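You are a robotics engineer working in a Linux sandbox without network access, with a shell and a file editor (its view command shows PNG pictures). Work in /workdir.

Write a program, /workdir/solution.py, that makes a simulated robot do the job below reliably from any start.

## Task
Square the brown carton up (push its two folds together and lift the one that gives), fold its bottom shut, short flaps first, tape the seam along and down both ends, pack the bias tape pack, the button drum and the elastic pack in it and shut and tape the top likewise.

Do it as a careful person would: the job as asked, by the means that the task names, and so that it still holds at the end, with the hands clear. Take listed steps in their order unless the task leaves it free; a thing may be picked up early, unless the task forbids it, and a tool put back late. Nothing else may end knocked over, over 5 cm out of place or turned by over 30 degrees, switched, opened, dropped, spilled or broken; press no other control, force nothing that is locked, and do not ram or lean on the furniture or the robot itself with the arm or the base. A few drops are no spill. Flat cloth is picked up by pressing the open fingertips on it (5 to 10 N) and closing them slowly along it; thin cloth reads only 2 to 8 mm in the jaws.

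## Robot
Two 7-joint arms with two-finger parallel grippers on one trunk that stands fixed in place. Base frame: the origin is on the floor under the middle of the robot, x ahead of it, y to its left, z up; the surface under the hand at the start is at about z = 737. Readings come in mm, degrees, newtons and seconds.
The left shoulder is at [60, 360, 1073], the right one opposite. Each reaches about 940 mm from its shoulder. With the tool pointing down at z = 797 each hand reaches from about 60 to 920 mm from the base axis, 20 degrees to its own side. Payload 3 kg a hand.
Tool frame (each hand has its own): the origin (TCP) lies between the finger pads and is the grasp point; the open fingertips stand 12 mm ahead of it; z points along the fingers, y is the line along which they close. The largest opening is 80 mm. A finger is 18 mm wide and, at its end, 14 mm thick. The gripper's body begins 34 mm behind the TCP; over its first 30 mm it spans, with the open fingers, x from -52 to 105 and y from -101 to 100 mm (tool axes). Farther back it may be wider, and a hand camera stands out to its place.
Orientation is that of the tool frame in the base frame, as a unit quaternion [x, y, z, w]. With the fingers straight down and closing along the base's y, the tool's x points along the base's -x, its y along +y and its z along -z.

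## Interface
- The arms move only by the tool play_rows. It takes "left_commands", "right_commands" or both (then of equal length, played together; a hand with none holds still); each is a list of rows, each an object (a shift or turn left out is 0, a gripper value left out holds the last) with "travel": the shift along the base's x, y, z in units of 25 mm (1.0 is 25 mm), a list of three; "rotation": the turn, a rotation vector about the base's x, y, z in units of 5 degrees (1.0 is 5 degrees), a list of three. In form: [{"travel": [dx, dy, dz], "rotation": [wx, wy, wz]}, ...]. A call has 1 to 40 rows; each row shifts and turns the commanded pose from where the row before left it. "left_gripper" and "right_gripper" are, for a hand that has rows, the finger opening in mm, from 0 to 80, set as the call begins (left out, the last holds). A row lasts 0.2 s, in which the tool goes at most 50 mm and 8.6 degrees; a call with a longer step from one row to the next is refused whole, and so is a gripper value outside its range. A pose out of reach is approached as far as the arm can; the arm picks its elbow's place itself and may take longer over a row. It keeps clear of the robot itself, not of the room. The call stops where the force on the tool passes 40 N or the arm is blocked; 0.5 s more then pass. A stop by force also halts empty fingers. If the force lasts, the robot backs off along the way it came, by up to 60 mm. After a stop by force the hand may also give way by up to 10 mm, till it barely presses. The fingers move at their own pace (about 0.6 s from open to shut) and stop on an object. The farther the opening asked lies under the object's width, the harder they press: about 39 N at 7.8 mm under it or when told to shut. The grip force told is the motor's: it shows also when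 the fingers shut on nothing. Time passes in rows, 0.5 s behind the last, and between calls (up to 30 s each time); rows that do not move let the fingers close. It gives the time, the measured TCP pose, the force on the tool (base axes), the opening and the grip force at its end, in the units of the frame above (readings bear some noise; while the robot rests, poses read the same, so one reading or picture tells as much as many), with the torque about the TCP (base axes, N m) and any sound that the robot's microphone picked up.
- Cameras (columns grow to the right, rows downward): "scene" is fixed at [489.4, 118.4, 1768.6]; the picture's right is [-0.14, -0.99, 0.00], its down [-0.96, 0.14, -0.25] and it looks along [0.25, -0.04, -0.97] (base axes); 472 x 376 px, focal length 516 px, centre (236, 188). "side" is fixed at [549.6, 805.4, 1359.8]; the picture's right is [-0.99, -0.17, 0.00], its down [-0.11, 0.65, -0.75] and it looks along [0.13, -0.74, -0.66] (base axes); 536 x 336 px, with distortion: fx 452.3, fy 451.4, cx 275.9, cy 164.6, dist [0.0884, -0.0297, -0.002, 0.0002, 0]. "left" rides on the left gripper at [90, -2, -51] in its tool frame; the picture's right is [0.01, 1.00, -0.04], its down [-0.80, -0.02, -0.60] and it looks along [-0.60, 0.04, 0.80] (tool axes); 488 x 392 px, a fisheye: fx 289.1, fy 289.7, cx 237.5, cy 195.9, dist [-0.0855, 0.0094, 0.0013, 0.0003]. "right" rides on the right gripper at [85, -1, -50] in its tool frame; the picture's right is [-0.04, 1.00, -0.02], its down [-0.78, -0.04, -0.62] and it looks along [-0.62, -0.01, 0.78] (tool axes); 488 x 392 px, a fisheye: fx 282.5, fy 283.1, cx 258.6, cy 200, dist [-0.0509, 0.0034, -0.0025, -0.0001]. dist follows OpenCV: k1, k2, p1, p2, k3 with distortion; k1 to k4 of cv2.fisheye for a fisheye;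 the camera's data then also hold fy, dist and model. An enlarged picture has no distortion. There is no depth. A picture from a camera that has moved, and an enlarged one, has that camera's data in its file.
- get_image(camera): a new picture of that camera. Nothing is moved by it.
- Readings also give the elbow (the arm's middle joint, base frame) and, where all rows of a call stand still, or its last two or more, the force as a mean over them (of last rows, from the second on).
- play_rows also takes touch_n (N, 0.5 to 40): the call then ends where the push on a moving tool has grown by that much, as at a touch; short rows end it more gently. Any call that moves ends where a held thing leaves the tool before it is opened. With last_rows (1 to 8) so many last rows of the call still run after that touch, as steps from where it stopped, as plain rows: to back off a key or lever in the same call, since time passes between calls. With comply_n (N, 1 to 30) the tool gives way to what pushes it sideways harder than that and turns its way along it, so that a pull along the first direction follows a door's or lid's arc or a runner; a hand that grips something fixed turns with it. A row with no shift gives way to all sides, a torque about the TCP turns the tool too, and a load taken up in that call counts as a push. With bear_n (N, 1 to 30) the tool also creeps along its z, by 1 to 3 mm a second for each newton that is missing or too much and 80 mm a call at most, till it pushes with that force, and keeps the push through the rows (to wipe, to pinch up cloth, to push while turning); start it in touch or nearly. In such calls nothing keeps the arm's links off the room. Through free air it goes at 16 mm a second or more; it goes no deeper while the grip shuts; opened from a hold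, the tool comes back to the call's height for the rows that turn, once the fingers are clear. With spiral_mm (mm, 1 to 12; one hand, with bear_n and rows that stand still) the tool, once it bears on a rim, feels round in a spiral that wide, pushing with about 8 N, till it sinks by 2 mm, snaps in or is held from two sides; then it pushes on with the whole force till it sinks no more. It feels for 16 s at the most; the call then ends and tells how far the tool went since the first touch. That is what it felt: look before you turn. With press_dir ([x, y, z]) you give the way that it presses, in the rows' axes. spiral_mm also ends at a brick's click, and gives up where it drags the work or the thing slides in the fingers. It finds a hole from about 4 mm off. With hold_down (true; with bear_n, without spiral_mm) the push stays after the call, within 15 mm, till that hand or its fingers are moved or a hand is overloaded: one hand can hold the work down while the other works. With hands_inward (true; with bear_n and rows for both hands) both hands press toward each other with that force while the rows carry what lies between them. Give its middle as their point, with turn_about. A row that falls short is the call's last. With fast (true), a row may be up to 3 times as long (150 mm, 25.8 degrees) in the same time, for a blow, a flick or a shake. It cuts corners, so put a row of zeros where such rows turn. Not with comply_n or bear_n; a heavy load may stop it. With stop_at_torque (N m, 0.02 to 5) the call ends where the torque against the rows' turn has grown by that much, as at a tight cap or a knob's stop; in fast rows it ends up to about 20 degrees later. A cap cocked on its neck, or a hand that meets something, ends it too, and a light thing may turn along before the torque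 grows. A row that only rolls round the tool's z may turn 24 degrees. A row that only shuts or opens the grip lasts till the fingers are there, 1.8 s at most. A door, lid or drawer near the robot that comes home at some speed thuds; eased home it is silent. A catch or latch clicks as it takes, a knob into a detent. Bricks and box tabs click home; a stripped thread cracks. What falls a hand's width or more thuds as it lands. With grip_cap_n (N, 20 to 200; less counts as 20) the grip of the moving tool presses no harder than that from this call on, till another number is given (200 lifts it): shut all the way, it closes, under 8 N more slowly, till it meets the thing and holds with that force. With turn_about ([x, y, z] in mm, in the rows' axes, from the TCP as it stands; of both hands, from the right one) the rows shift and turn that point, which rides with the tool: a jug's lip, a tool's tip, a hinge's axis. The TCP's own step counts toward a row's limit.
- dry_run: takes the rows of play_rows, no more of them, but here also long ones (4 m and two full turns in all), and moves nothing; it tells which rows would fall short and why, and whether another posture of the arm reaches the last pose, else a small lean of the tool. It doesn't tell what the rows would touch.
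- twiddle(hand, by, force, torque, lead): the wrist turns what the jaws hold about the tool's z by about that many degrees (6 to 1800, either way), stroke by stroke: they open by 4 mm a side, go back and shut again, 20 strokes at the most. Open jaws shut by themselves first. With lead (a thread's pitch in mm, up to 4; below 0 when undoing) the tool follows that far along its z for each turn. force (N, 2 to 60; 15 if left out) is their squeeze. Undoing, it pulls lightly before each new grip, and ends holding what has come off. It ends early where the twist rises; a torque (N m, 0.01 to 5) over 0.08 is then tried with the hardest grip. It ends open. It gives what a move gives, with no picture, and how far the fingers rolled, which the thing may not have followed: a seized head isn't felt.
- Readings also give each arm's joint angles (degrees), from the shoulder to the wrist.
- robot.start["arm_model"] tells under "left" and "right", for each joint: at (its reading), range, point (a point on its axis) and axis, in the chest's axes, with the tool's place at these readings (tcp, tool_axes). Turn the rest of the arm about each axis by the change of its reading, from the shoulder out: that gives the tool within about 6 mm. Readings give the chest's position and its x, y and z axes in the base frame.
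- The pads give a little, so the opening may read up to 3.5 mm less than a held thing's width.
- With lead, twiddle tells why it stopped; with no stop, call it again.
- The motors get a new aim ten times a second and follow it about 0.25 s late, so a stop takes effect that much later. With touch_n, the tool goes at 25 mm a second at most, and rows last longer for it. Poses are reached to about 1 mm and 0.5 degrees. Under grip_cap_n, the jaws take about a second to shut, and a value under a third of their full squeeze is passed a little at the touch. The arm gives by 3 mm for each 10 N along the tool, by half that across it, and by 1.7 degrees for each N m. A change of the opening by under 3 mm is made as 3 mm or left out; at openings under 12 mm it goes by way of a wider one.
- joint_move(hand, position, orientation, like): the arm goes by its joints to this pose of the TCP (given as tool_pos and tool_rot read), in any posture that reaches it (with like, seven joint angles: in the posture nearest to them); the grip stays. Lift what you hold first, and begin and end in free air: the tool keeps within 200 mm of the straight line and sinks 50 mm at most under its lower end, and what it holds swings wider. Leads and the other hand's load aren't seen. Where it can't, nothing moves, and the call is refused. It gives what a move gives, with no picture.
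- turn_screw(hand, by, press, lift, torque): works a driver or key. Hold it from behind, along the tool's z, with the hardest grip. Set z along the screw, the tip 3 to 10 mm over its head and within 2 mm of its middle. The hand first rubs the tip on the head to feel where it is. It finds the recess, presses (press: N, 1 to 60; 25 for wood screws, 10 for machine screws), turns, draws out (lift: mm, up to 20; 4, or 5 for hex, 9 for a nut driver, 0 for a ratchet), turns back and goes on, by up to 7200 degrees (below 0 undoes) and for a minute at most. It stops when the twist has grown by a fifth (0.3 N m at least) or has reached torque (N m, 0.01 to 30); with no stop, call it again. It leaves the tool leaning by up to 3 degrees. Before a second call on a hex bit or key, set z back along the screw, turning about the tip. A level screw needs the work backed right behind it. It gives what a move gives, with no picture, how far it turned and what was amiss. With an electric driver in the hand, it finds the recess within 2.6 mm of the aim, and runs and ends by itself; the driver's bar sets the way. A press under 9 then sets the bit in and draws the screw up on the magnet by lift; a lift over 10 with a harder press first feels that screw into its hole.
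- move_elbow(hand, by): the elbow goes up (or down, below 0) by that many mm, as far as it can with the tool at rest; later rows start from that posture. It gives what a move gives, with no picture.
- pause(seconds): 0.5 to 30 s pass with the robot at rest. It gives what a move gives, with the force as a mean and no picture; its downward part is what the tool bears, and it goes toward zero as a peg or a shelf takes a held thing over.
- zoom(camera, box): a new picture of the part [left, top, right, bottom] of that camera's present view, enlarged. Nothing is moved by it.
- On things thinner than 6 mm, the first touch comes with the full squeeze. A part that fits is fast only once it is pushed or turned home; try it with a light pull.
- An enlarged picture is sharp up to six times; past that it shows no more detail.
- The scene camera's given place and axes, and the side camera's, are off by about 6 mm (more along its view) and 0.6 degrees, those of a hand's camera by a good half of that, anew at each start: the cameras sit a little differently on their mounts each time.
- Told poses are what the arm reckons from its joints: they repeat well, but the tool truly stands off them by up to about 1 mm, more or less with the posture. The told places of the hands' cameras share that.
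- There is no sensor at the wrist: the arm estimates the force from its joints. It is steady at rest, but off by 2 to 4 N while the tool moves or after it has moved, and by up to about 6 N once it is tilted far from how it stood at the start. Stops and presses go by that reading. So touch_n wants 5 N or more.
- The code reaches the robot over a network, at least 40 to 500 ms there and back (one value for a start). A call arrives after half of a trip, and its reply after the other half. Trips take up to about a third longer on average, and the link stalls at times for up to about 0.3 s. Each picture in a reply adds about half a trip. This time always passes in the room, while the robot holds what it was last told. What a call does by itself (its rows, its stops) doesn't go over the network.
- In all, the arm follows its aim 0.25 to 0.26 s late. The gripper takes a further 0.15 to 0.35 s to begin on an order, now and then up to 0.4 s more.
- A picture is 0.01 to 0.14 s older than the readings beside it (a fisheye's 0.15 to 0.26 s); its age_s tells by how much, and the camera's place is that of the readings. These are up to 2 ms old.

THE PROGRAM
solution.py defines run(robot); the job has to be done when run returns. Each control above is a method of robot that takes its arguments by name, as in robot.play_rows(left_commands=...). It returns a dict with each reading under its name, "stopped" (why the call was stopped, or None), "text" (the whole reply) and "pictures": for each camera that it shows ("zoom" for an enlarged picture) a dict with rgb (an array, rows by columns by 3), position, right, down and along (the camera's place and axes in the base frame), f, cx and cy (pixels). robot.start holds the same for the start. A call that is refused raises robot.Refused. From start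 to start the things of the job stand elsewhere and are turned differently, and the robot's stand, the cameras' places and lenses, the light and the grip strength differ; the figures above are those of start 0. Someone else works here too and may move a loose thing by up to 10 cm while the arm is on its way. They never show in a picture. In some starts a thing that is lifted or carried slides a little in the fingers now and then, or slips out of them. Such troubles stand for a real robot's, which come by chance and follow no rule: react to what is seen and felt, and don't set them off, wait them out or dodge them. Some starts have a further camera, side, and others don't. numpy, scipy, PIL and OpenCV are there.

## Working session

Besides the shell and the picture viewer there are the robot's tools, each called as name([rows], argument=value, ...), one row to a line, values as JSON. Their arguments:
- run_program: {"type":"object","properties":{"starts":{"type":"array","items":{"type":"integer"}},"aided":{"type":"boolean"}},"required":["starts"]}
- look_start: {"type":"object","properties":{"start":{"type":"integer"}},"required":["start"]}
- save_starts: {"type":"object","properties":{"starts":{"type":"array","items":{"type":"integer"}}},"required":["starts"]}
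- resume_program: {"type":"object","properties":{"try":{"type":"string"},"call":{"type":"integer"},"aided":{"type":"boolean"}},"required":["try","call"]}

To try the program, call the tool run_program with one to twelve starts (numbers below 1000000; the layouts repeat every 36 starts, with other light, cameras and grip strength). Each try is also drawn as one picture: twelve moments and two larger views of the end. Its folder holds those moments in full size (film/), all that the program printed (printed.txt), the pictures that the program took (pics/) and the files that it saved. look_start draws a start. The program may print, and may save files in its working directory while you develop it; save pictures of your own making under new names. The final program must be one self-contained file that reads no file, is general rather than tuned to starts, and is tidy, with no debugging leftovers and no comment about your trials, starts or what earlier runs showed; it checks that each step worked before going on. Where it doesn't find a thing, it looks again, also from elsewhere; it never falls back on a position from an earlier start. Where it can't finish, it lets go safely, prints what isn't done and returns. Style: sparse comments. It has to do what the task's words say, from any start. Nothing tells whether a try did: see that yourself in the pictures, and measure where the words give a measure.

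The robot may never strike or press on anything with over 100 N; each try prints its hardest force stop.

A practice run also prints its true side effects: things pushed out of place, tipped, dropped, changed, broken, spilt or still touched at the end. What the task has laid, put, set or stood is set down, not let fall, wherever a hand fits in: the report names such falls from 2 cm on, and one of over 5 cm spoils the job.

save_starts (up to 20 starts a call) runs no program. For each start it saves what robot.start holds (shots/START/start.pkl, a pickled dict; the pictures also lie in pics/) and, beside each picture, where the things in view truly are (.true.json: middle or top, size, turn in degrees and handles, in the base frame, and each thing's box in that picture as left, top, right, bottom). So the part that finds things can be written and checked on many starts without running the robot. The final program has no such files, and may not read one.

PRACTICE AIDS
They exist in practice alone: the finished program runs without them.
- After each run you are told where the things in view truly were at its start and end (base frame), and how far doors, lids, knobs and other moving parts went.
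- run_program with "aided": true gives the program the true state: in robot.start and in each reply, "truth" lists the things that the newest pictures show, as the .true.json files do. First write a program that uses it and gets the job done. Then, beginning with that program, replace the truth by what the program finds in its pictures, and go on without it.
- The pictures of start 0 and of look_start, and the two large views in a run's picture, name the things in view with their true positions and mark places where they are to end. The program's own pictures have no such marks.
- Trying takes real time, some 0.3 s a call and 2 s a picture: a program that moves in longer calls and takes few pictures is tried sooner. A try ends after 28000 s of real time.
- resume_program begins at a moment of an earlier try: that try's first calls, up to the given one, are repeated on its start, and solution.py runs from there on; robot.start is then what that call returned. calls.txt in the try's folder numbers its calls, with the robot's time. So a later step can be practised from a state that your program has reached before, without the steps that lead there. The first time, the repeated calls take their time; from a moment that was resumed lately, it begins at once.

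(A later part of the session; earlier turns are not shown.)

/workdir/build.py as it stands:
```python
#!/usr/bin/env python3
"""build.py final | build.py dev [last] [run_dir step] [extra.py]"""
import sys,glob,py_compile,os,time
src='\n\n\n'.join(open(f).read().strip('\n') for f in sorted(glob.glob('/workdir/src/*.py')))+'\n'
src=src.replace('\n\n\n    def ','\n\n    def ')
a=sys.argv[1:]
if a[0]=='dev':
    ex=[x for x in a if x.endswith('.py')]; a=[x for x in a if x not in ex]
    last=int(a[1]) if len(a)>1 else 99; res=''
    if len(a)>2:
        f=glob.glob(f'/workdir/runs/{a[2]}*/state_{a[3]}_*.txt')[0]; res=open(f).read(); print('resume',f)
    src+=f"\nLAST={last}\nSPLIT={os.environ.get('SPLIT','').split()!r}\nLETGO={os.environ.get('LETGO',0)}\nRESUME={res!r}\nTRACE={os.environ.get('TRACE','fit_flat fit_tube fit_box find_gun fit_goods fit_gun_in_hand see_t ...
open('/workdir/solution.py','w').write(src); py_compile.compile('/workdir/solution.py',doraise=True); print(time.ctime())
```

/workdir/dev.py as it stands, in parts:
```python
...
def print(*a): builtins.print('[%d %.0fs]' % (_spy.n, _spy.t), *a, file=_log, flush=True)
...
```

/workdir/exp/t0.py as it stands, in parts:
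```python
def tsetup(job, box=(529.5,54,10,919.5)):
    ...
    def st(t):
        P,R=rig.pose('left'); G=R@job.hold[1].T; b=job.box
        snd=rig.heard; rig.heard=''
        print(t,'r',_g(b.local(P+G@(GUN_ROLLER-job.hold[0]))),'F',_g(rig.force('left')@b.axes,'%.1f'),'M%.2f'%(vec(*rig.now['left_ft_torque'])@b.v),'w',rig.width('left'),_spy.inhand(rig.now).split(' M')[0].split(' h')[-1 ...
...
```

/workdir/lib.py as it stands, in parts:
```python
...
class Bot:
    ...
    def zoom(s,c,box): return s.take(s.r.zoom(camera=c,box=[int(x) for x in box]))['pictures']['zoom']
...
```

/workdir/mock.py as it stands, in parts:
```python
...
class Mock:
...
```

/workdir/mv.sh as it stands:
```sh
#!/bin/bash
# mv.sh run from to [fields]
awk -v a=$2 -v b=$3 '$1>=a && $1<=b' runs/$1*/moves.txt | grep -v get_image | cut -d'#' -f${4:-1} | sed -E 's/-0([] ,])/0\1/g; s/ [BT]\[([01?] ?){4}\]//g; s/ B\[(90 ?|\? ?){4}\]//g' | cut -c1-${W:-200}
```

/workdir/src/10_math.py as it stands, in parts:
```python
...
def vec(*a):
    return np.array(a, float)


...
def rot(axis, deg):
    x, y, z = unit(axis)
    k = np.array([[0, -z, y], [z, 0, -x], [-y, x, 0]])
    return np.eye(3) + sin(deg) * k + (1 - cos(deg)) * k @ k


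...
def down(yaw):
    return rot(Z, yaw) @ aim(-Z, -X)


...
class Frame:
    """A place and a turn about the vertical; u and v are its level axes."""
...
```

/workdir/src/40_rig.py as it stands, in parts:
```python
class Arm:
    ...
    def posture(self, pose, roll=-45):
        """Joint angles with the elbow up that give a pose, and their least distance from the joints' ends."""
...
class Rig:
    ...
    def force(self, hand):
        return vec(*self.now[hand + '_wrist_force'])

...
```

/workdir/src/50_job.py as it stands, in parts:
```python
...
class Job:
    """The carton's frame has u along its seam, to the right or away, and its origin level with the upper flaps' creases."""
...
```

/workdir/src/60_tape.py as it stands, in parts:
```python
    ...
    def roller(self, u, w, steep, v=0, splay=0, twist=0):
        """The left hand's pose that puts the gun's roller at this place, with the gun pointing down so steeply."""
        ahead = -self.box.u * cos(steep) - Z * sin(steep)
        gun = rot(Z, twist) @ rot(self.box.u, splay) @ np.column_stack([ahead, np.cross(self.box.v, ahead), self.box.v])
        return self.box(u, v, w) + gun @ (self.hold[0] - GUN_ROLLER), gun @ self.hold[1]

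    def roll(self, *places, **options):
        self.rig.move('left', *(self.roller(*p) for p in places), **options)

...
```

```bash
cd /workdir && cat src/30_find* src/35_carton*; cat dev.py; cat exp/t0.py; cat lg.sh; cat mock.py; cat ed.py
```

```text
def camera_shift(shots):
    """How far a hand's camera sits from its told place (tool axes), judged by its dark finger pads."""
    def score(shift, width):
        total = 0
        for view, pos, turn, opening in shots:
            lines = [vec((8.3, 1.5, 11), (8.3, 9.3, 11), (8.3, 9.3, -4.1), (-5, 9.3, -4.1)) + Y * opening / 2]
            lines.append(lines[0][::-1] * vec(1, -1, 1))
            lines = (np.array(lines) - shift) @ turn.T + pos
            total += view.contrast('dark', lines[:, :-1].reshape(-1, 3), lines[:, 1:].reshape(-1, 3), width)
        return total

    steps = range(-9, 10, 3)
    return climb(score, max(block([0], steps, steps), key=lambda s: score(s, 3)), (2, 1, 1), (3, 1.5))[0]


def fit_solids(views, kind, solids, start, scales, widths):
    """Fit the outlines of solids(state) to a colour; gives the state and the mean contrast."""
    def score(state, width):
        return np.mean([v.contrast(kind, *v.outline(s), width) for s in solids(state) for v in views])

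    return climb(score, start, scales, widths)


CELL = 4
PLAN = np.stack(np.meshgrid(np.arange(160, 1060, CELL), np.arange(-640, 860, CELL), [0.0], indexing='ij'), -1)[:, :, 0]


def from_above(views, kind, z):
    """A colour as each view shows it on the level z; nan where the view has nothing."""
    return np.array([v.read(kind, PLAN + Z * z) for v in views], np.float32)


def blend(maps):
    return np.nansum(maps, 0) / np.maximum(np.isfinite(maps).sum(0), 1).astype(np.float32)


def search(inside, outside, distance, reach, rim, yaws):
    """The place and turn at which a shape, given by its signed distance, best fits two plan maps."""
    steps = np.arange(-reach // CELL, reach // CELL + 1) * CELL
    found = []
    for yaw in yaws:
        d = distance(*(block(steps, steps, [0]) @ rot(Z, yaw)).T[:2]).reshape(len(steps), -1)
        core, ring = np.float32(d < 0), np.float32((d > CELL) & (d < rim))
        fit = cv2.filter2D(inside, -1, core / core.sum(), borderType=cv2.BORDER_CONSTANT)
        fit *= cv2.filter2D(outside, -1, ring / ring.sum(), borderType=cv2.BORDER_CONSTANT)
        at = np.unravel_index(fit.argmax(), fit.shape)
        found.append((fit[at], *PLAN[at][:2], yaw))
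    return max(found)


FLAT = block((-183.5, 183.5), (-126.5, 126.5), (0, 11))


def fit_flat(views, guess, rough=False):
    state, quality = fit_solids(views, 'card', lambda s: [Frame(*s).place(FLAT)], guess.state,
                                (1, 1, 0.3, rough), (24, 12) if rough else (24, 10, 5))
    return Frame(*state) if quality > 0.25 else None


def find_flat(views, z):
    """The flat carton, with u toward the fold that gives."""
    card, table = (blend(from_above(views, kind, z + 8)) for kind in ('card', 'table'))
    quality, *state = search(card, table, lambda u, v: np.maximum(abs(u) - 187, abs(v) - 127), 260, 30, range(0, 180, 6))
    flat = fit_flat(views, Frame(*state, z), True) if quality > 0.3 else None
    if flat is None:
        return None

    def slots(side):
        across = block(side * np.arange(22, 53), [-115, -100, -85, -70, 70, 85, 100, 115], [9]).reshape(31, 8, 3)
        light = np.array([v.read('light', flat.place(across)) for v in views])
        return np.nansum(np.median(light, 1) - light.min(1))

    return flat if slots(-1) > slots(1) else Frame(*(flat.state + vec(0, 0, 180, 0)))


GUN_HANDLE = block((-111, 18), (-10.5, 10.5), (14, 44))
GUN_HUB = disc(76, 26, 37, [57])
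GUN_ROLLER = vec(183, -32.5, 29)


def find_gun(views, z):
    """The tape gun: the origin lies under the grip on its handle, u points to its head."""
    red = blend(from_above(views, 'red', z + 44))
    quality, *state = search(red, 1 - red, lambda u, v: np.minimum(np.maximum(abs(u + 49) - 63, abs(v) - 12),
                                                                  np.hypot(u - 76, v - 26) - 37), 160, 30, range(-180, 180, 6))
    state, contrast = fit_solids(views, 'red', lambda s: [Frame(*s).place(GUN_HANDLE), Frame(*s).place(GUN_HUB)],
                                 (*state, z), (1, 1, 0.5, 0), (12, 6, 3))
    return Frame(*state) if quality > 0.35 and contrast > 0.3 else None


GOODS = {
    'bias tape pack': ('teal', block((-35, 35), (-22.5, 22.5), (0, 30))),
    'button drum': ('purple', disc(0, 0, 24.5, (0, 32))),
    'elastic pack': ('orange', block((-30, 30), (-20, 20), (0, 28))),
}


def spot_goods(views, name, z, near=None, within=200):
    """The rough place of one of the goods, by its colour."""
    colour = blend(from_above(views, GOODS[name][0], z + 30))
    region = 1 if near is None else np.float32(np.linalg.norm((PLAN - near)[..., :2], axis=2) < within)
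    quality, x, y, _ = search(colour * region, (1 - colour)**2, lambda u, v: np.interp(np.hypot(u, v), (0, 26, 55, 99), (-9, 0, CELL, 48)),
                              84, 30, [0])
    return vec(x, y, z) if quality > 0.12 else None


def fit_goods(views, name, spot):
    """The foot and the turn of one of the goods, and its size against the usual one."""
    kind, shape = GOODS[name]
    around = np.nanmean(views[-1].read('table', spot + disc(0, 0, 55, [0], 36)))
    foot = spot[2] + (0 if around > 0.75 else 11)

    def fit(state, free_size, widths):
        return fit_solids(views, kind, lambda s: [Frame(*s[:3], foot).place(shape * (1 + 0.08 * np.tanh(s[3])))],
                          state, (1, 1, 3 * (len(shape) == 8), 0.3 * free_size), widths)

    state, _ = max((fit((*spot[:2], yaw, 0), False, (12, 6)) for yaw in range(0, 180, 45)), key=lambda f: f[1])
    state, quality = fit(state, True, (5, 3))
    return (Frame(*state[:3], foot), 1 + 0.08 * np.tanh(state[3])) if quality > 0.25 else None


def tube(angle):
    """The corners of the carton lying on a long wall, opened by this angle, in the flat carton's frame."""
    low = block((-183.5 - 5 * sin(angle), 33.5 + 5 * sin(angle)), (-126.5, 126.5), (0, 7))
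    return np.vstack([low, low + 150 * vec(cos(angle), 0, sin(angle))])


def fit_tube(views, guess):
    """The frame of the lying carton and how far it is open."""
    state, quality = max((fit_solids(views, 'card', lambda s: [Frame(*s[:4]).place(tube(np.clip(s[4], 0, 130)))],
                                     (*guess.state, angle), (1, 1, 0.3, 0, 0.6), (30, 14, 6, 4))
                          for angle in (10, 75)), key=lambda f: f[1])
    return (Frame(*state[:4]), state[4]) if quality > 0.25 else (None, 0)


def fit_box(views, guess, table, spread=24):
    """The frame of the standing carton, from its foot and its upright edges, and how far it is out of square."""
    height = guess.origin[2] - table
    shape = block((-113.5, 113.5), (-78.5, 78.5), (-height, 0))

    def score(state, width):
        corners = Frame(*state[:4]).place(shape + np.outer(shape[:, 1], (sin(state[4]), cos(state[4]) - 1, 0)))
        total = 0
        for view in views:
            a, b = view.outline(corners)
            low = np.minimum(a[:, 2], b[:, 2]) < table + 1
            total += view.contrast('card', a[low], b[low], width)
        return total / len(views)

    steps, turns = np.arange(-spread, spread + 1, 24), np.arange(-spread // 3, spread // 3 + 1, 8)
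    starts = [vec(*guess.state, 0) + vec(*shift, 0, 0) for shift in block(steps, steps, turns)]
    state, _ = climb(score, max(starts, key=lambda s: score(s, 26)), (1, 1, 0.4, 0, 0), (20,))
    state, quality = climb(score, state, (1, 1, 0.4, 0, 0.6), (10, 5, 3))
    return (Frame(*state[:4]), state[4]) if quality > 0.3 else (None, 0)


def patch(u0, u1, v0, v1):
    return block(np.linspace(u0, u1, int((u1 - u0) / 25) + 2), np.linspace(v0, v1, int((v1 - v0) / 25) + 2), [0])


class Bench:
    """The table's near edge and the room between the things on it; the carton counts as room."""

    def __init__(self, views, flat, gun):
        free = np.nan_to_num(from_above(views, 'table', flat.origin[2])).max(0) > 0.5
        free |= (abs(flat.local(PLAN))[..., :2] < (194, 136)).all(-1)
        free = ndimage.median_filter(free, 9)
        ys = np.flatnonzero(abs(PLAN[0, :, 1] - 100) < 340)[::6]
        x, y = PLAN[free[:, ys].argmax(0), ys, :2].T
        self.slope = np.median((x[10:] - x[:-10]) / (y[10:] - y[:-10]))
        self.edge = np.median(x - self.slope * y)
        free |= self.inset(PLAN) < 30
        free &= ~(abs(gun.local(PLAN) - X * 40)[..., :2] < (158, 22)).all(-1)
        self.gaps = CELL * (ndimage.distance_transform_edt(free) - ndimage.distance_transform_edt(~free))

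    def inset(self, points):
        return points[..., 0] - self.edge - self.slope * points[..., 1]

    def room(self, points):
        cells = np.moveaxis((points - PLAN[0, 0])[..., :2] / CELL, -1, 0)
        return ndimage.map_coordinates(self.gaps, cells, order=1, mode='nearest')

    def crowding(self, points, margin):
        return (np.maximum(margin - self.room(points), 0)**2).sum(-1)

    def spot(self, footprint, wish, xs, ys, yaws, inset):
        """The place nearest to the wish at which a footprint has room."""
        def cost(frame):
            off = (frame.state - wish.state) * vec(1, 1, 4, 0)
            return self.crowding(frame.place(footprint), 20) + off @ off / 30 + 50 * max(inset - self.inset(frame.origin), 0)**2

        return min((Frame(*s, wish.origin[2]) for s in block(xs, ys, yaws)), key=cost)

    def route(self, flat, goal):
        """Frames through which the flat carton can slide to the goal."""
        a, b = flat.state, goal.state.copy()
        b[2] = a[2] + wrap(b[2] - a[2])
        rim = patch(-187, 187, -127, 127)
        rim = rim[(abs(rim[:, :2]) > (186, 126)).any(1)]

        def path(x, y, early, late):
            vias = [vec(x, y, a[2] + (b[2] - a[2]) * k, a[3]) for k in (early, late)]
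            return [Frame(*s) for p, q in zip([a, *vias], [*vias, b]) for s in np.linspace(p, q, 7)[1:]]

        def cost(frames):
            places = np.array([f.place(rim) for f in [flat, *frames]])
            overhang = np.maximum(85 - self.inset(np.array([f.origin for f in frames])), 0)
            return self.crowding(places, 20).sum() / 5 + 5 * overhang @ overhang + np.linalg.norm(np.diff(places, axis=0), axis=2).mean(1).sum()

        vias = block(np.arange(-45, 140, 30) + b[0], np.arange(-90, 91, 30) + (a[1] + b[1]) / 2, [0])[:, :2]
        direct = path(*(a + b)[:2] / 2, 0.5, 0.5)
        return min([direct] + [path(*via, *turns) for via in vias for turns in ((0, 1), (0.5, 0.5), (0, 0.5))], key=cost)




# ---- development wrapper ----
import builtins, pickle, base64, zlib, sys, traceback, time
np.set_printoptions(precision=1, suppress=True, linewidth=200)
_log = open('log.txt', 'w'); _moves = open('moves.txt', 'w')
def _g(v, p='%.0f'): return ','.join(p % x for x in v)
class Spy:
    def __init__(s, robot, n=0):
        s.r = robot; s.start = robot.start; s.Refused = robot.Refused; s.n = n; s.T = {}; s.t = 0; s.take(robot.start); s.rig = None
    def take(s, r):
        s.fresh = set(); s.t = r.get('time_s', s.t)
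        for t in r.get('truth') or []: s.T[t['name']] = t; s.fresh.add(t['name'])
    def ang(s, n):
        n = 'brown carton ' + n
        return '%.0f' % s.T[n]['now'] if n in s.fresh else '?'
    def truth(s):
        if not s.fresh: return ''
        o = 'W%s B[%s] T[%s]' % (s.ang('left wall') if s.ang('left wall') != '?' else s.ang('right wall'), *[' '.join(s.ang('%s %s flap' % (a, e)) for a in ('left', 'right', 'front', 'back')) for e in ('bottom', 'top')])
        c = s.T['brown carton'] if 'brown carton' in s.fresh else None
        if c:
            a = c['yaw']
            if c['tilt'] < 30: o += ' flat %s y%.0f t%.0f' % (_g(vec(*c['centre']) + 75 * vec(cos(a), sin(a), 0)), a, c['tilt'])
            elif 'brown carton back wall' in s.fresh: o += ' box %s y%.0f t%.0f' % (_g((vec(*c['centre']) + s.T['brown carton back wall']['centre']) / 2), a, c['tilt'])
            else: o += ' front %s y%.0f t%.0f' % (_g(c['centre']), a, c['tilt'])
        return o
    def things(s):
        return ' | '.join('%s %s y%.0f t%.0f' % (n.split()[-2], _g(s.T[n]['centre']), s.T[n]['yaw'], s.T[n]['tilt']) for n in ('red tape gun', *GOODS) if n in s.fresh)
    def inhand(s, r):
        if 'red tape gun' not in s.fresh or not 15 < r['left_grip_width'] < 40: return ''
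        g = s.T['red tape gun']; P = vec(*r['left_tool_pos']); R = Rotation.from_quat(r['left_tool_rot']).as_matrix()
        c, h = (vec(*g['centre']) - P) @ R, (vec(*g['handles'][0]) - P) @ R
        return 'c%s h%s piv%.0f pry%.0f M%s' % (_g(c), _g(h), np.degrees(np.arctan2((c - h)[2], -(c - h)[0])), np.degrees(np.arcsin(unit(c - h)[1])), _g(vec(*r['left_ft_torque']) @ R * 100))
    def __getattr__(s, name):
        def call(**k):
            f = sys._getframe(1)
            while f and not (isinstance(f.f_locals.get('self'), Job) and f.f_code.co_name not in ('insist', 'travel')): f = f.f_back
            where = f.f_code.co_name if f else ''
            try: r = getattr(s.r, name)(**k)
            except s.Refused as e:
                print('REFUSED', where, name, e); raise
            s.n += 1; s.take(r)
            if 'left_tool_pos' in r:
                hs = ' '.join('%s %s F%s w%.0f' % (h[0].upper(), _g(r[h + '_tool_pos']), _g(r[h + '_wrist_force']), r[h + '_grip_width']) for h in HANDS)
                extra = ' | '.join(l for l in r['text'].split('\n') if not l.startswith(('left_', 'right_', 'left joints', 'right joints', 'time_s', 'chest', 'stops so far', 'hardest', 'truth')))
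                extra = extra.replace('the force on the tool changed by as much as was asked', 'touch').split('; the commanded')[0].split('(the readings')[0]
                if name != 'pause': builtins.print(s.n, where, hs, s.truth(), extra, '#', *[_g(r[h + '_joint angles']) for h in HANDS], '#', s.things(), '#', s.inhand(r), file=_moves, flush=True)
                if extra and name != 'pause' and not extra.rstrip().endswith(('touch', 'rip', 'snap')) and 'mean' not in extra: print('>>', where, extra)
            else: builtins.print(s.n, where, name, k.get('camera'), file=_moves, flush=True)
            return {k: v for k, v in r.items() if k != 'truth'}
        return call
def print(*a): builtins.print('[%d %.0fs]' % (_spy.n, _spy.t), *a, file=_log, flush=True)
def _show(x):
    if isinstance(x, Frame): return '(%s)' % _g(x.state, '%.1f')
    if isinstance(x, (tuple, list)): return ' '.join(map(_show, x))
    if isinstance(x, float): return '%.2f' % x
    return str(x).replace('\n', '')
def _trace(name):
    f = globals()[name]
    def g(*a, **k):
        r = f(*a, **k); print('  ', name, *[x for x in a if isinstance(x, str)], _show(r), '~', _spy.things() if 'g' in name.split('_')[1][0] else _spy.truth()); return r
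    globals()[name] = g
for _n in TRACE:
    if _n in globals(): _trace(_n)
_go = Rig.go
def _split(self, left=(), right=(), **k):
    f = sys._getframe(1)
    while f and f.f_code.co_name not in SPLIT: f = f.f_back
    n = max(len(left), len(right))
    if not f or n < 2: return _go(self, left, right, **k)
    for i in range(n):
        if _go(self, *[[p[min(i, len(p) - 1)]] if p else () for p in (left, right)], **k): return True
        k.pop('opening', None)
    return False
Rig.go = _split
def _pack(x):
    if isinstance(x, (Frame, Bench, Arm, Rig, Job)): return ('@' + type(x).__name__, {k: _pack(v) for k, v in x.__dict__.items() if k not in ('robot', 'now')})
    if isinstance(x, dict): return {k: _pack(v) for k, v in x.items()}
    if isinstance(x, (list, tuple)): return type(x)(_pack(v) for v in x)
    if isinstance(x, View): return None
    if isinstance(x, np.ndarray) and x.size > 9999: return x.round().astype(np.float32)
    return x
def _unpack(x):
    if isinstance(x, tuple) and len(x) == 2 and isinstance(x[0], str) and x[0][:1] == '@':
        o = object.__new__(globals()[x[0][1:]]); o.__dict__.update(_unpack(x[1])); return o
    if isinstance(x, dict): return {k: _unpack(v) for k, v in x.items()}
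    if isinstance(x, (list, tuple)): return type(x)(_unpack(v) for v in x)
    return x
def run(robot):
    global _spy
    if RESUME:
        first, n, state = pickle.loads(zlib.decompress(base64.b64decode(RESUME)))
        _spy = Spy(robot, n); old = _unpack(state); now = robot.start if 'left_tool_pos' in robot.start else _spy.pause(seconds=0.5)
        init = Rig.__init__; Rig.__init__ = lambda s, r: None; job = Job(_spy); job.__dict__.update(old.__dict__); job.rig.robot = _spy; job.rig.now = now
        for h in HANDS:
            if norm(job.rig.aims[h][0] - job.rig.pose(h)[0]) > 12: print('DIVERGED', h, job.rig.aims[h][0], job.rig.pose(h)[0]); job.rig.aims[h] = job.rig.pose(h)
    else:
        first = 0; _spy = Spy(robot); job = Job(_spy)
    t0 = time.time()
    for i, (name, step) in list(enumerate(job.steps()))[first:LAST]:
        try: step()
        except Exception as e:
            print('FAILED', i, name, repr(e), _spy.truth(), ' < '.join('%s:%d' % (f.name, f.lineno) for f in traceback.extract_tb(e.__traceback__)[:0:-1]))
            for c in ('scene', 'left', 'right'): _spy.get_image(camera=c)
            if LETGO: job.let_go()
            return
        print('done', i, name, _spy.truth(), _show([job.lay_at, job.fold_at, job.tape_at]) if i == 0 else '')
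        open('state_%d_%d.txt' % (i + 1, _spy.n), 'w').write(base64.b64encode(zlib.compress(pickle.dumps((i + 1, _spy.n, _pack(job))))).decode())
    try:
        if 'extra' in globals(): extra(job)
    except Exception: print(traceback.format_exc()[-400:])
    print('END real %.0f s' % (time.time() - t0))
def tsetup(job, box=(529.5,54,10,919.5)):
    global rl, rig, st
    rig=job.rig; job.box=Frame(*box); job.hold=vec(0,0,33),rot(Y,-8)@down(0)
    def st(t):
        P,R=rig.pose('left'); G=R@job.hold[1].T; b=job.box
        snd=rig.heard; rig.heard=''
        print(t,'r',_g(b.local(P+G@(GUN_ROLLER-job.hold[0]))),'F',_g(rig.force('left')@b.axes,'%.1f'),'M%.2f'%(vec(*rig.now['left_ft_torque'])@b.v),'w',rig.width('left'),_spy.inhand(rig.now).split(' M')[0].split(' h')[-1],'rip'*snd.count('rip'),'SNAP'*snd.count('snap'),_spy.truth().split('box')[-1].split(' t9')[0])
    def rl(*ps,**k):
        for p in ps: rig.move('left',job.roller(*p),**{'step':6,'turn':5,'still':2,**k}); st(p)
#!/bin/bash
# lg.sh [run-prefix] : logs of the last batch
p=${1:-$(ls runs | tail -1 | cut -c1-3)}
for d in runs/$p*; do echo "## $d"; grep -v "${X:-^$}" $d/log.txt | grep "${G:-.}" | cut -c1-${W:-190} | tail -${N:-60}; done; date
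"""Kinematic dry run of the whole job with ideal vision. mock.py lay(x,y,yaw) fold(x,y) tape(x,y)"""
import sys,pickle,subprocess,types,glob,numpy as np
import kin
exec('\n\n'.join(open(f).read() for f in sorted(glob.glob('/workdir/src/*.py'))))
np.set_printoptions(precision=0,suppress=True,linewidth=200)
S=pickle.load(open('shots/0/start.pkl','rb'))
class Mock:
    class Refused(Exception): pass
    def __init__(s):
        s.start=S; s.q={h:np.array(S[h+'_joint angles']) for h in HANDS}; s.c={h:kin.fk(h,s.q[h])[:2] for h in HANDS}; s.w={h:80 for h in HANDS}; s.t=0; s.bad={}; s.n=0
    def reply(s,stop=None):
        r={'stopped':stop,'text':''}; s.t+=.8; s.n+=1
        for h in HANDS: r.update({h+'_tool_pos':s.c[h][0],h+'_tool_rot':Rotation.from_matrix(s.c[h][1]).as_quat(),h+'_wrist_force':Y*(15 if h=='left' else -15),h+'_grip_width':s.w[h],h+'_ft_torque':[0,0,0]})
        return r
    def where(s):
        f=sys._getframe(1); o=[]
        while f:
            if isinstance(f.f_locals.get('self'),Job): o.append('%s:%d'%(f.f_code.co_name,f.f_lineno))
            f=f.f_back
        return o[0] if not o[0].startswith(('travel','insist','roll','veer','squeeze')) else o[1]
    def note(s,k,v,x):
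        k=(s.where(),k)
        if k not in s.bad or v<s.bad[k][0]: s.bad[k]=(round(v),x)
    def play_rows(s,**k):
        hs=[h for h in HANDS if h+'_commands' in k]; n=len(k[hs[0]+'_commands']); assert n<=40
        for h in hs:
            if h+'_gripper' in k: s.w[h]=k[h+'_gripper'] or {'pin':3.3,'fet':22,'pic':44}.get(s.where()[:3],0)
        for i in range(n):
            s.t+=.2
            for h in hs:
                r=k[h+'_commands'][i]; d=np.array(r['travel'])*25; w=np.array(r.get('rotation',[0,0,0]))*5.; assert norm(d)<=50 and norm(w)<=8.6
                s.c[h]=(s.c[h][0]+d,Rotation.from_rotvec(np.radians(w)).as_matrix()@s.c[h][1])
                if i%2 and i<n-1: continue
                s.q[h],e=kin.ik(h,*s.c[h],s.q[h],6); lo,hi=np.array(kin.AM[h]['range']).T; lo[3]=22; m=np.minimum(s.q[h]-lo,hi-s.q[h])
                if e>3: s.note(h+' reach',-e,s.q[h])
                elif m.min()<12: s.note(h+' j%d'%(m.argmin()+1),m.min(),s.q[h])
            if i%3==0 or i==n-1:
                g=kin.gap(*(kin.spheres(h,s.q[h]) for h in HANDS))
                if g<3: s.note('gap',g,'')
        if s.where().startswith('feel'): h=hs[0]; s.c[h]=(vec(*s.c[h][0][:2],740+12.4+(10.5 if s.w[h]==0 else 0)),s.c[h][1]); return s.reply('touch')
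        return s.reply()
    def joint_move(s,hand,position,orientation,like):
        s.c[hand]=(np.array(position),Rotation.from_quat(orientation).as_matrix()); s.q[hand],e=kin.ik(hand,*s.c[hand],like); s.t+=3
        if e>3: s.note(hand+' jm',-e,like)
        return s.reply()
    def pause(s,seconds): return s.reply()
def trial(lay,fold,tape,gun=(700,480,10),board=(700,-200)):
    m=Mock(); j=Job(m); G=globals(); j.rig.look=lambda c:None
    j.lay_at=j.flat=Frame(*lay,740); j.fold_at=Frame(*fold,-90,740); j.tape_at=Frame(*tape,10,740); j.gun=Frame(*gun,740)
    j.bench=object.__new__(Bench); j.bench.gaps=np.full(PLAN.shape[:2],99.); j.bench.edge=250; j.bench.slope=0
    G.update(fit_flat=lambda v,g:g,fit_tube=lambda v,g:(g,77),fit_box=lambda v,g,*a:(g,0),find_gun=lambda *a:j.gun,spot_goods=lambda *a:1,
      fit_goods=lambda v,n,s:(Frame(board[0]+{'bi':0,'bu':-45,'el':45}[n[:2]],board[1]+{'bi':-45}.get(n[:2],45),40,751),1.05))
    if 'stubs' in G: stubs(j)
    j.overview()
    for name,step in j.steps()[1:]: step()
    print('##',lay,fold,tape,'t',round(m.t),'calls',m.n)
    for k,v in m.bad.items(): print('  ',*k,*v)
if __name__=='__main__':
    for a in eval(sys.argv[1]) if len(sys.argv)>1 else [((485,60,-90),(470,110),(560,110))]: trial(*a)
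def sub(f,a,b):
    f='/workdir/src/'+f+'.py' if '.' not in f else f
    s=open(f).read(); assert s.count(a)==1,(f,a,s.count(a)); open(f,'w').write(s.replace(a,b))
def fn(f,name,new):
    """replace a whole def (method or function)"""
    import re
    f='/workdir/src/'+f+'.py'; s=open(f).read()
    m=re.search(r'^( *)def '+name+r'\(.*\n(?:(?:\1 +.*)?\n)*',s+'\n',re.M); assert m,name
    old=m.group(0); tail=old[len(old.rstrip('\n')):]
    open(f,'w').write(((s+'\n')[:m.start()]+(new.strip('\n')+tail if new else '')+(s+'\n')[m.end():]).rstrip('\n')+'\n')
```

```bash
cd /workdir && ls runs | tail -12; ls runs/052_start39*; ./mv.sh 052_start39 112 124 1 | cut -c1-170; cat exp/t7.py; cat k8.py; grep -h heard runs/05[3-9]*/moves.txt runs/06*/moves.txt | grep -o 'heard[^#]*' | sort | uniq -c
```

```text
053_start37
054_start37
055_start37
056_start37
057_start37
058_start37
059_start37
060_start37
061_start37
062_start37
063_start37
064_start37
calls.txt
film
film.png
log.txt
moves.txt
pics
printed.txt
solution.py
state_1_10.txt
state_2_24.txt
state_3_57.txt
state_4_70.txt
state_5_92.txt
state_6_100.txt
112 fetch_gun L 848,514,775 F0,-1,2 w30 R 607,125,937 F-3,-2,15 w80 W87 T[? 0 -3 4] box 562,114,869 y10 t90  
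113 fetch_gun L 848,514,775 F0,0,1 w22 R 607,125,937 F-2,-2,14 w80 W87 T[? 0 -3 4] box 562,114,869 y10 t90  
114 fetch_gun L 848,514,925 F0,0,-5 w22 R 607,125,937 F-3,-3,15 w80 W87 T[? 0 -3 4] box 562,114,869 y10 t90  
115 extra L 463,360,1034 F0,2,-4 w22 R 607,126,937 F-2,-1,14 w80 W87 T[? 0 -3 4] box 562,114,869 y10 t90  
116 extra L 468,331,1032 F-3,-1,-4 w22 R 607,125,937 F-4,-2,15 w80 W87 T[? 0 -2 4] box 562,114,869 y10 t90  
117 extra L 488,216,1031 F-3,-2,-2 w22 R 607,125,937 F-3,-2,15 w80 W87 T[? 0 -2 4] box 562,114,869 y10 t90  
118 extra L 411,91,1045 F-5,-4,-4 w22 R 607,125,937 F-3,-2,15 w80 W87 T[? 0 -2 4] box 562,114,869 y10 t90  
119 extra L 417,92,1045 F-5,-3,-4 w22 R 607,125,937 F-3,-1,14 w80 W87 T[? 0 -2 4] box 562,114,869 y10 t90  
120 extra L 417,92,1045 F-5,-3,-4 w22 R 607,125,937 F-2,-1,14 w80 W87 T[? 0 -2 4] box 562,114,869 y10 t90  
121 extra L 428,94,1045 F-3,-2,-3 w22 R 607,125,937 F-2,-1,14 w80 W87 T[? 0 -2 4] box 562,114,869 y10 t90  
122 extra L 428,94,1076 F-4,-3,-4 w22 R 607,125,937 F-3,-1,14 w80 W87 T[? 0 -2 4] box 562,114,869 y10 t90  
123 extra L 418,92,1076 F-3,-1,-4 w22 R 607,125,937 F-3,-1,15 w80 W87 T[? 0 -2 4] box 562,114,869 y10 t90  
124 extra L 418,92,1045 F-5,-2,-4 w22 R 607,125,937 F-2,-1,14 w80 W87 T[? 0 -2 4] box 562,114,869 y10 t90  
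def extra(job):
    tsetup(job,(530.3,55,10,920)); job.hold=vec(12,0,33),rot(Y,-16)@down(0); box=job.box
    mv=lambda *ps,**k: job.roll(*ps,**k)
    def ramp_(f,vals,ax):
        o=[]
        for x in vals:
            mv(f(x),step=1,still=7); r='rip' in rig.heard; rig.heard=''
            o.append('%.1f:%.1f/%.2f%s'%(x,rig.force('left')@ax,vec(*rig.now['left_ft_torque'])@box.v,' RIP'*r))
            if r: break
        print(*o); st('end')
    mv((-150,-30,92),(-135,-30,92),step=15)
    ramp_(lambda u:(u,-30,92),[-131,-129,-128,-127,-126.5,-126,-125.5,-125,-124.5,-124,-123.5,-123,-122,-121,-119,-117,-114,-110,-105],box.u)
    mv((-140,-20,90),(-135,30,90),(-100,30,94),(-100,23,94),step=15)
    ramp_(lambda w:(-100,w,94),[21.5,20.5,20]+list(np.arange(19.5,14,-.25)),Z)
    mv((-100,30,94),(-55,30,94),(-55,23,94),step=15)
    ramp_(lambda w:(-55,w,94),[21.5,20.5,20]+list(np.arange(19.5,14,-.25)),Z)
    mv((-55,40,94),(-100,50,94,60),step=15);rig.robot.zoom(camera='scene',box=[190,150,310,250])
from mock import *
j=Job(Mock()); j.hold=vec(12,0,33),rot(Y,-16)@down(0); A=j.rig.arms['left']
for T in ((450,20),(480,20),(450,80),(480,80),(510,80),(480,140),(510,140),(510,200),(540,200)):
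  for yaw in (20,28,36):
    o=''
    for rim in (173,99.5):
      j.box=Frame(*T,yaw,740+rim)
      r=[A.posture(j.roller(*p),60) for p in ((-140,-36,80),(-135,25,82),(-107,19,88),(0,19,90),(105,19,90),(140,20,30),(124,-12,12),(124,-40,12))]
      qs=np.array([x[0] for x in r]); o+=' | m %3.0f j2 %3.0f j4 %3.0f j6 %3.0f j5 %3.0f j7 %3.0f %3.0f %3.0f'%(min(x[1] for x in r[:5]),qs[:,1].min(),qs[:,3].max(),qs[:,5].min(),qs[:,4].max(),*qs[-3:,6])
    print(T,yaw,o,'end',j.box(405,0,0)[:2])
     14 heard: rip 
      1 heard: rip | stopped in row 17 (left hand): the force on the tool passed its limit at 42 N  
      5 heard: rip, rip 
      2 heard: rip, rip, rip 
      9 heard: snap 
      1 heard: snap, rip 
      1 heard: thud | stopped in row 15 (left hand): the held thing left the tool 
```

```bash
cd /workdir && sed -n '/^def extra/,$p' runs/052_start39/solution.py; grep -n "self.hold = " runs/052_start39/solution.py; tail -12 runs/052_start39/log.txt | cut -c1-150
```

```text
def extra(job):
    self=job; rig=job.rig
    rig.move('left', self.raised(shifted(rig.aims['left'], self.box.v * 120), 280))
    rig.swing('left', (self.box.at(self.table)(0, 215, 240), down(self.box.yaw - 90)))
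    self.box = fit_box([rig.look('left')], self.box, self.table)[0] or self.box
    box = self.box
    rig.move('left', (box.at(self.table)(90, 300, 350), down(box.yaw)))
    self.fetch_gun(); print('grip',rig.now['left_gripper_force'])
    tsetup(job,box.state); job.hold=vec(12,0,33),rot(Y,-18)@down(0); st('lifted')
    rig.move('left',job.roller(-20,115,90,430,90),step=25,turn=6)
    job.hold=vec(12,0,33),rot(Y,-16)@down(0)
    rig.move('left',job.roller(-20,-55,90,225),step=25,turn=6); rig.move('left',job.roller(-20,-55,90,108),step=10)
    rig.move('left',*[job.roller(*p) for p in ((-20,-55,90,125),(-60,45,90,125),(-160,45,85),(-150,-14,82),(-142,-45,82))],step=20)
    rl((-135,-45,82))
    for u in (-125,-123,-121.5,-120,-118,-115,-111,-105):
        rig.move('left',job.roller(-135,-45,82),step=10); rl((u,-45,82)); rig.move('left',job.roller(u,-14,82),step=6)
        if 'rip' in rig.heard: break
        rig.move('left',job.roller(-135,-14,82))
    st('up')
942:                self.hold = vec(12, 0, 33), rot(Y, -18) @ down(0)
954:        self.hold = None
978:        self.hold = vec(0, 0, 33), rot(Y, -8) @ down(0)
[100 207s] done 5 fold the long bottom flaps W87 B[90 90 90 90] T[0 -0 -4 5] box 562,114,869 y10 t90 
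[104 213s]    fit_box (560.4,114.1,10.2,915.7) 0.34 ~ W87 B[90 90 90 90] T[0 -0 -3 4] box 562,114,869 y10 t90
[114 234s] grip 42.3
[114 234s] lifted r 526,313,4 F 0.0,0.2,-5.0 M0.03 w 22.0 60,-1,-16 piv18 pry11    562,114,869 y10
[119 251s] (-135, -45, 82) r -136,-0,-44 F -5.2,-2.3,-4.4 M-0.63 w 22.0 61,-1,-16 piv18 pry11    562,114,869 y10
[121 254s] (-125, -45, 82) r -126,-1,-45 F -3.5,-1.8,-3.1 M-0.58 w 22.0 61,-1,-16 piv17 pry11    562,114,869 y10
[125 260s] (-123, -45, 82) r -125,-1,-44 F -5.8,-2.3,-3.5 M-0.51 w 22.0 61,-1,-16 piv18 pry11 rip   562,114,869 y10
[129 265s] (-121.5, -45, 82) r -125,-0,-45 F -7.2,-1.1,-4.1 M-0.37 w 22.0 61,-0,-16 piv17 pry11    562,114,869 y10
[133 271s] (-120, -45, 82) r -125,-1,-46 F -8.0,-3.1,-2.6 M-0.20 w 22.0 62,-0,-16 piv17 pry11    562,114,869 y10
[137 277s] (-118, -45, 82) r -124,-1,-45 F -8.0,-1.9,-3.1 M0.06 w 22.0 61,-1,-16 piv18 pry11    562,114,869 y10
[138 279s] up r -124,-1,-14 F -6.7,-1.4,-3.9 M-0.01 w 22.0 61,0,-16 piv17 pry10 rip   563,114,869 y10
[138 279s] END real 452 s
```

```bash
cd /workdir && cat > exp/t7.py <<'E'
def extra(job):
    tsetup(job,(562,114,10,915.7)); job.hold=vec(12,0,33),rot(Y,-16)@down(0); box=job.box
    def scan(f,vals,ax):
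        o=[]
        for x in vals:
            job.roll(f(x),step=6); r=rig.heard.count('rip'); s=rig.heard.count('snap'); rig.heard=''
            o.append('%.0f:%.0f%s'%(x,rig.force('left')@ax,' RIP'*r+' SNAP'*s))
        print(*o); st('end')
    job.roll((-137,-85,82),step=15)
    scan(lambda w:(-112,w,82),range(-85,6,5),box.u)
    job.roll((-124, 4, 85), (-122, 28, 90), (-107, 28, 94), step=6)
    scan(lambda u:(u,12,94),range(-107,-30,6),Z)
    job.roll((-35,40,94),(-35,60,94,60),step=15)
    rig.robot.zoom(camera='scene',box=[190,130,310,230])
E
./build.py dev 6 052_start39 6 exp/t0.py exp/t7.py
```

```text
resume /workdir/runs/052_start39/state_6_100.txt
Mon Jan  4 12:39:05 2027
```

resume_program(try="052_start39", call=119, aided=true)

```text
start 39: the program ran to its end; ended at 287 s after 36 calls; force stops 0; side effects: post carton back bottom is still touched; post carton front bottom is still touched; tape gun is still touched; picture: runs/065_start39/film.png
truly, at the start (base frame, mm): brown carton middle [702.0, 283.0, 745.0], turned -105.0 degrees; bias tape pack middle [705.0, -201.0, 770.0], turned -10.0 degrees; brown carton inside top [659.0, 294.0, 821.0], turned -105.0 degrees; button drum middle [659.0, -107.0, 769.0], turned 107.0 degrees; elastic pack middle [749.0, -135.0, 769.0], turned -45.0 degrees; brown carton back bottom flap middle [577.0, 161.0, 754.0], turned to 0.0 degrees (shut 90.0, open 0.0); brown carton right bottom flap middle [572.0, 127.0, 747.0], turned to -0.0 degrees (shut 90.0, open 0.0); brown carton front bottom flap middle [617.0, 306.0, 745.0], turned to 0.0 degrees (shut 90.0, open 0.0); brown carton left bottom flap middle [630.0, 339.0, 751.0], turned to 0.0 degrees (shut 90.0, open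 0.0); brown carton back wall middle [663.0, 138.0, 754.0], turned to 178.0 degrees (shut 90.0, open 0.0); brown carton left wall middle [712.0, 316.0, 751.0], turned to 2.0 degrees (shut 90.0, open 0.0); order board middle [714.0, -169.0, 749.0], turned -86.0 degrees
truly, at the end (base frame, mm): brown carton middle [575.0, 37.0, 869.0], turned 10.0 degrees; bias tape pack middle [705.0, -201.0, 770.0], turned -10.0 degrees; brown carton inside top [561.0, 113.0, 914.0], turned 10.0 degrees; button drum middle [659.0, -107.0, 769.0], turned 107.0 degrees; elastic pack middle [749.0, -135.0, 769.0], turned -45.0 degrees; brown carton right bottom flap middle [637.0, 128.0, 916.0], turned to 90.0 degrees (shut 90.0, open 0.0); brown carton back bottom flap middle [561.0, 152.0, 920.0], turned to 90.3 degrees (shut 90.0, open 0.0); red tape gun middle [459.0, 157.0, 1112.0], turned -9.0 degrees; brown carton front bottom flap middle [568.0, 75.0, 920.0], turned to 90.3 degrees (shut 90.0, open 0.0); brown carton right wall middle [675.0, 134.0, 869.0], turned to 87.4 degrees (shut 90.0, open 0.0); brown carton back wall middle [554.0, 190.0, 869.0], turned to 92.6 degrees (shut 90.0, open 0.0); brown carton left bottom flap middle [492.0, 99.0, 916.0], turned to 90.0 degrees (shut 90.0, open 0.0); brown carton left wall middle [455.0, 93.0, 869.0], turned to 87.4 degrees (shut 90.0, open 0.0); brown carton back top flap middle [554.0, 188.0, 781.0], turned to 3.0 degrees (shut 90.0, open 0.0); brown carton front top flap middle [575.0, 36.0, 781.0], turned to -1.7 degrees (shut 90.0, open 0.0); brown carton left top flap middle [455.0, 93.0, 784.0], turned to 0.0 degrees (shut 90.0, open 0.0)
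truly, parts that move: brown carton back bottom flap turns from 90 (shut) to 0 (open) degrees: 0 at the start, 0 to 90.3 on the way, 90.3 at the end; brown carton right bottom flap turns from 90 (shut) to 0 (open) degrees: -0 at the start, -0 to 90.7 on the way, 90 at the end; brown carton front bottom flap turns from 90 (shut) to 0 (open) degrees: 0 at the start, 0 to 90.3 on the way, 90.3 at the end; brown carton left bottom flap turns from 90 (shut) to 0 (open) degrees: 0 at the start, 0 to 99.8 on the way, 90 at the end; brown carton back wall turns from 90 (shut) to 0 (open) degrees: 178 at the start, 47.2 to 178 on the way, 92.6 at the end; brown carton left wall turns from 90 (shut) to 0 (open) degrees: 2 at the start, 2 to 132.8 on the way, 87.4 at the end; brown carton back top flap turns from 90 (shut) to 0 (open) degrees: 0 at the start, -0.7 to 4.6 on the way, 3 at the end; brown carton left top flap turns from 90 (shut) to 0 (open) degrees: 0 at the start, 0 to 0 on the way, 0 at the end
```

```bash
cd /workdir && W=400 ./lg.sh
```

```text
## runs/065_start39
[100 251s] DIVERGED left [506.9 169.5 972.3] [ 417.5   92.1 1045.3]
[120 270s] -85:-11 -80:-10 -75:-12 -70:-11 -65:-10 -60:-10 -55:-9 -50:-11 -45:-11 -40:-12 RIP -35:-11 -30:-11 RIP -25:-9 -20:-9 -15:-10 -10:-10 RIP -5:-11 0:-10 5:-12
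[120 270s] end r -119,-1,4 F -11.5,-0.9,-3.5 M0.38 w 22.1 61,-2,-15 piv17 pry12    564,113,869 y10
[134 285s] -107:15 RIP -101:12 -95:15 RIP -89:14 -83:15 -77:13 RIP -71:14 -65:14 -59:14 RIP -53:13 -47:14 -41:13 RIP -35:14
[134 285s] end r -32,-1,19 F -6.9,-1.4,14.5 M-1.03 w 22.0 61,-0,-15 piv17 pry11    564,113,869 y10
[136 287s] END real 85 s
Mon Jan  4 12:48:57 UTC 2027
```

```bash
cd /workdir && cat > k8.py <<'E'
from mock import *
j=Job(Mock()); j.hold=vec(12,0,33),rot(Y,-17)@down(0); A=j.rig.arms['left']
for T in ((510,40),(510,120),(510,200),(550,40),(550,120),(550,200)):
  for yaw in (15,27,35):
    o=''
    for rim,st in ((173,9),(99.5,12)):
      j.box=Frame(*T,yaw,740+rim)
      r=[A.posture(j.roller(*p),60) for p in ((-145,-38,92),(-150,40,88),(-107,19,94),(0,19,94),(105,19,90),(135,-20,40))]
      qs=np.array([x[0] for x in r]); o+=' | j4 %3.0f j6 %3.0f j5 %3.0f j7 %3.0f;'%(qs[:,3].max(),qs[:,5].min(),qs[:,4].max(),qs[-1,6])
      for x in (440,410,380):
        j.box=Frame(x,T[1]-(T[0]-x)*np.tan(np.radians(yaw)),yaw,740+rim); q,m=A.posture(j.roller(130,-20,st),60); o+=' %3.0f'%q[6]
    print(T,yaw,o)
E
python3 k8.py
```

```text
(510, 40) 15  | j4 160 j6  28 j5 135 j7 106; 126 123 120 | j4 161 j6  37 j5 142 j7 100; 119 116 112
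(510, 40) 27  | j4 152 j6  17 j5 163 j7 100; 119 116 114 | j4 155 j6  28 j5 164 j7  94; 111 108 105
(510, 40) 35  | j4 147 j6  15 j5 164 j7  97; 114 111 109 | j4 151 j6  26 j5 164 j7  89; 106 103 100
(510, 120) 15  | j4 171 j6  37 j5 119 j7 105; 126 123 120 | j4 171 j6  43 j5 127 j7  99; 119 115 112
(510, 120) 27  | j4 163 j6  19 j5 148 j7 101; 119 117 114 | j4 166 j6  30 j5 154 j7  94; 112 109 106
(510, 120) 35  | j4 158 j6  14 j5 164 j7  97; 115 112 110 | j4 161 j6  27 j5 164 j7  90; 107 104 101
(510, 200) 15  | j4 174 j6  54 j5  97 j7 105; 126 123 120 | j4 174 j6  57 j5 107 j7  99; 119 116 112
(510, 200) 27  | j4 174 j6  27 j5 127 j7 101; 121 118 115 | j4 174 j6  35 j5 136 j7  95; 113 110 107
(510, 200) 35  | j4 168 j6  16 j5 149 j7  99; 117 114 111 | j4 171 j6  28 j5 155 j7  92; 109 106 102
(550, 40) 15  | j4 156 j6  33 j5 129 j7 110; 126 123 120 | j4 156 j6  40 j5 136 j7 105; 119 116 113
(550, 40) 27  | j4 148 j6  20 j5 155 j7 104; 119 116 114 | j4 150 j6  30 j5 159 j7  98; 111 108 105
(550, 40) 35  | j4 143 j6  15 j5 164 j7 100; 114 111 109 | j4 146 j6  27 j5 164 j7  93; 106 103 100
(550, 120) 15  | j4 165 j6  43 j5 115 j7 109; 126 123 120 | j4 165 j6  48 j5 123 j7 104; 119 115 112
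(550, 120) 27  | j4 159 j6  24 j5 141 j7 104; 119 116 114 | j4 161 j6  34 j5 147 j7  98; 112 109 106
(550, 120) 35  | j4 154 j6  17 j5 160 j7 101; 115 112 109 | j4 157 j6  29 j5 163 j7  94; 107 104 101
(550, 200) 15  | j4 172 j6  58 j5  98 j7 110; 126 123 120 | j4 171 j6  60 j5 106 j7 104; 119 115 112
(550, 200) 27  | j4 169 j6  34 j5 124 j7 105; 120 117 115 | j4 169 j6  41 j5 132 j7  99; 113 109 106
(550, 200) 35  | j4 164 j6  22 j5 143 j7 102; 116 113 111 | j4 166 j6  32 j5 149 j7  95; 108 105 102
```

```bash
cd /workdir && cat > k9.py <<'E'
from mock import *
j=Job(Mock()); A=j.rig.arms['left']
for flip in (0,180):
  print('flip',flip)
  for g in ((578,319),(578,606),(803,319),(803,606)):
    print(g,[(A.posture((Frame(*g,y,740)(0,0,33),rot(Frame(*g,y,740).v,-18)@down(y+flip)))) for y in (-22,25)])
  j.hold=vec(12,0,33),rot(Y,-17)@down(flip); j.box=Frame(560,110,10,913)
  for p in ((-20,115,90,430,90),(-20,-55,90,225),(-145,-38,92),(0,19,94),(135,-20,40),(130,-20,8),(130,-20,-5)): print(p,*A.posture(j.roller(*p),60))
E
python3 k9.py
```

```text
flip 0
(578, 319) [(array([-11.,  30.,  13., 141.,  -1.,  -7., -22.]), np.float64(26.222966915035833)), (array([ 32.,  32., -20., 139.,  20.,  -3.,  20.]), np.float64(29.623889647877252))]
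(578, 606) [(array([-24.,  33.,   1., 124.,  51.,  16., -94.]), np.float64(49.1440517252089)), (array([-20.,  34.,  -1., 130.,  25.,  -2., -22.]), np.float64(31.348669400886493))]
(803, 319) [(array([  3.,  53.,   0.,  90.,  16.,  21., -32.]), np.float64(46.47988999411301)), (array([  4.,  53.,  -1.,  88., -20.,  24.,  46.]), np.float64(46.211574053896996))]
(803, 606) [(array([-20.,  60.,   0.,  73.,  21.,  35., -58.]), np.float64(38.718479321690616)), (array([-18.,  59.,  -1.,  78.,  -4.,  25.,  10.]), np.float64(40.34531755506721))]
(-20, 115, 90, 430, 90) [  7. -19.  -0. 145. -19.  61. 117.] 1.9655398711128669
(-20, -55, 90, 225) [-22.  -8.  -0. 148.  70.  85.  39.] 26.194278927048202
(-145, -38, 92) [ 26. -27.   0. 164. 106.  53.  41.] 10.101159420626146
(0, 19, 94) [ 14. -12.   0. 142.  93.  60.  48.] 31.822862007517955
(135, -20, 40) [  0.  50.   0.  68.  79.  87. 114.] 5.46348925450485
(130, -20, 8) [  -2.   86.    4.   20.   81.   97. -204.] -20.349010276077948
(130, -20, -5) [  -5.   90.   17.   20.   69.   96. -195.] -39.96609713478209
flip 180
(578, 319) [(array([ -15.,   31.,   10.,  137.,  -42.,   -5., -167.]), np.float64(27.560768435224112)), (array([ -1.,  29.,  -0., 132., -72.,   7., -86.]), np.float64(40.14055558152365))]
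(578, 606) [(array([-26.,  33.,   2., 124.,  49.,  15.,  88.]), np.float64(31.44852349020232)), (array([ -33.,   34.,    2.,  129.,  -31.,   -1., -155.]), np.float64(31.845077721998663))]
(803, 319) [(array([   3.,   53.,    1.,   90.,   15.,   21., -212.]), np.float64(-2.8896930837430546)), (array([   3.,   53.,    1.,   88.,  -22.,   24., -133.]), np.float64(46.194581679421475))]
(803, 606) [(array([-20.,  60.,   0.,  73.,  20.,  35., 123.]), np.float64(-3.7431686871233296)), (array([ -19.,   59.,    1.,   78.,   -6.,   25., -169.]), np.float64(40.332735342415475))]
(-20, 115, 90, 430, 90) [  7. -20.  -0. 145. -19.  61. -63.] 28.84629944006008
(-20, -55, 90, 225) [ -22.   -8.   -0.  148.   70.   85. -141.] 26.184095440390365
(-145, -38, 92) [  27.  -27.   -0.  164.  106.   53. -139.] 10.113308343512898
(0, 19, 94) [  14.  -12.   -0.  142.   93.   60. -132.] 31.815827263115835
(135, -20, 40) [  0.  50.   0.  68.  79.  87. -66.] 37.59843764212418
(130, -20, 8) [ -2.  86.   3.  20.  82.  97. -24.] -20.068245669011855
(130, -20, -5) [-17.  85.  48.  39.  37.  86. -18.] -45.65948139374752
```

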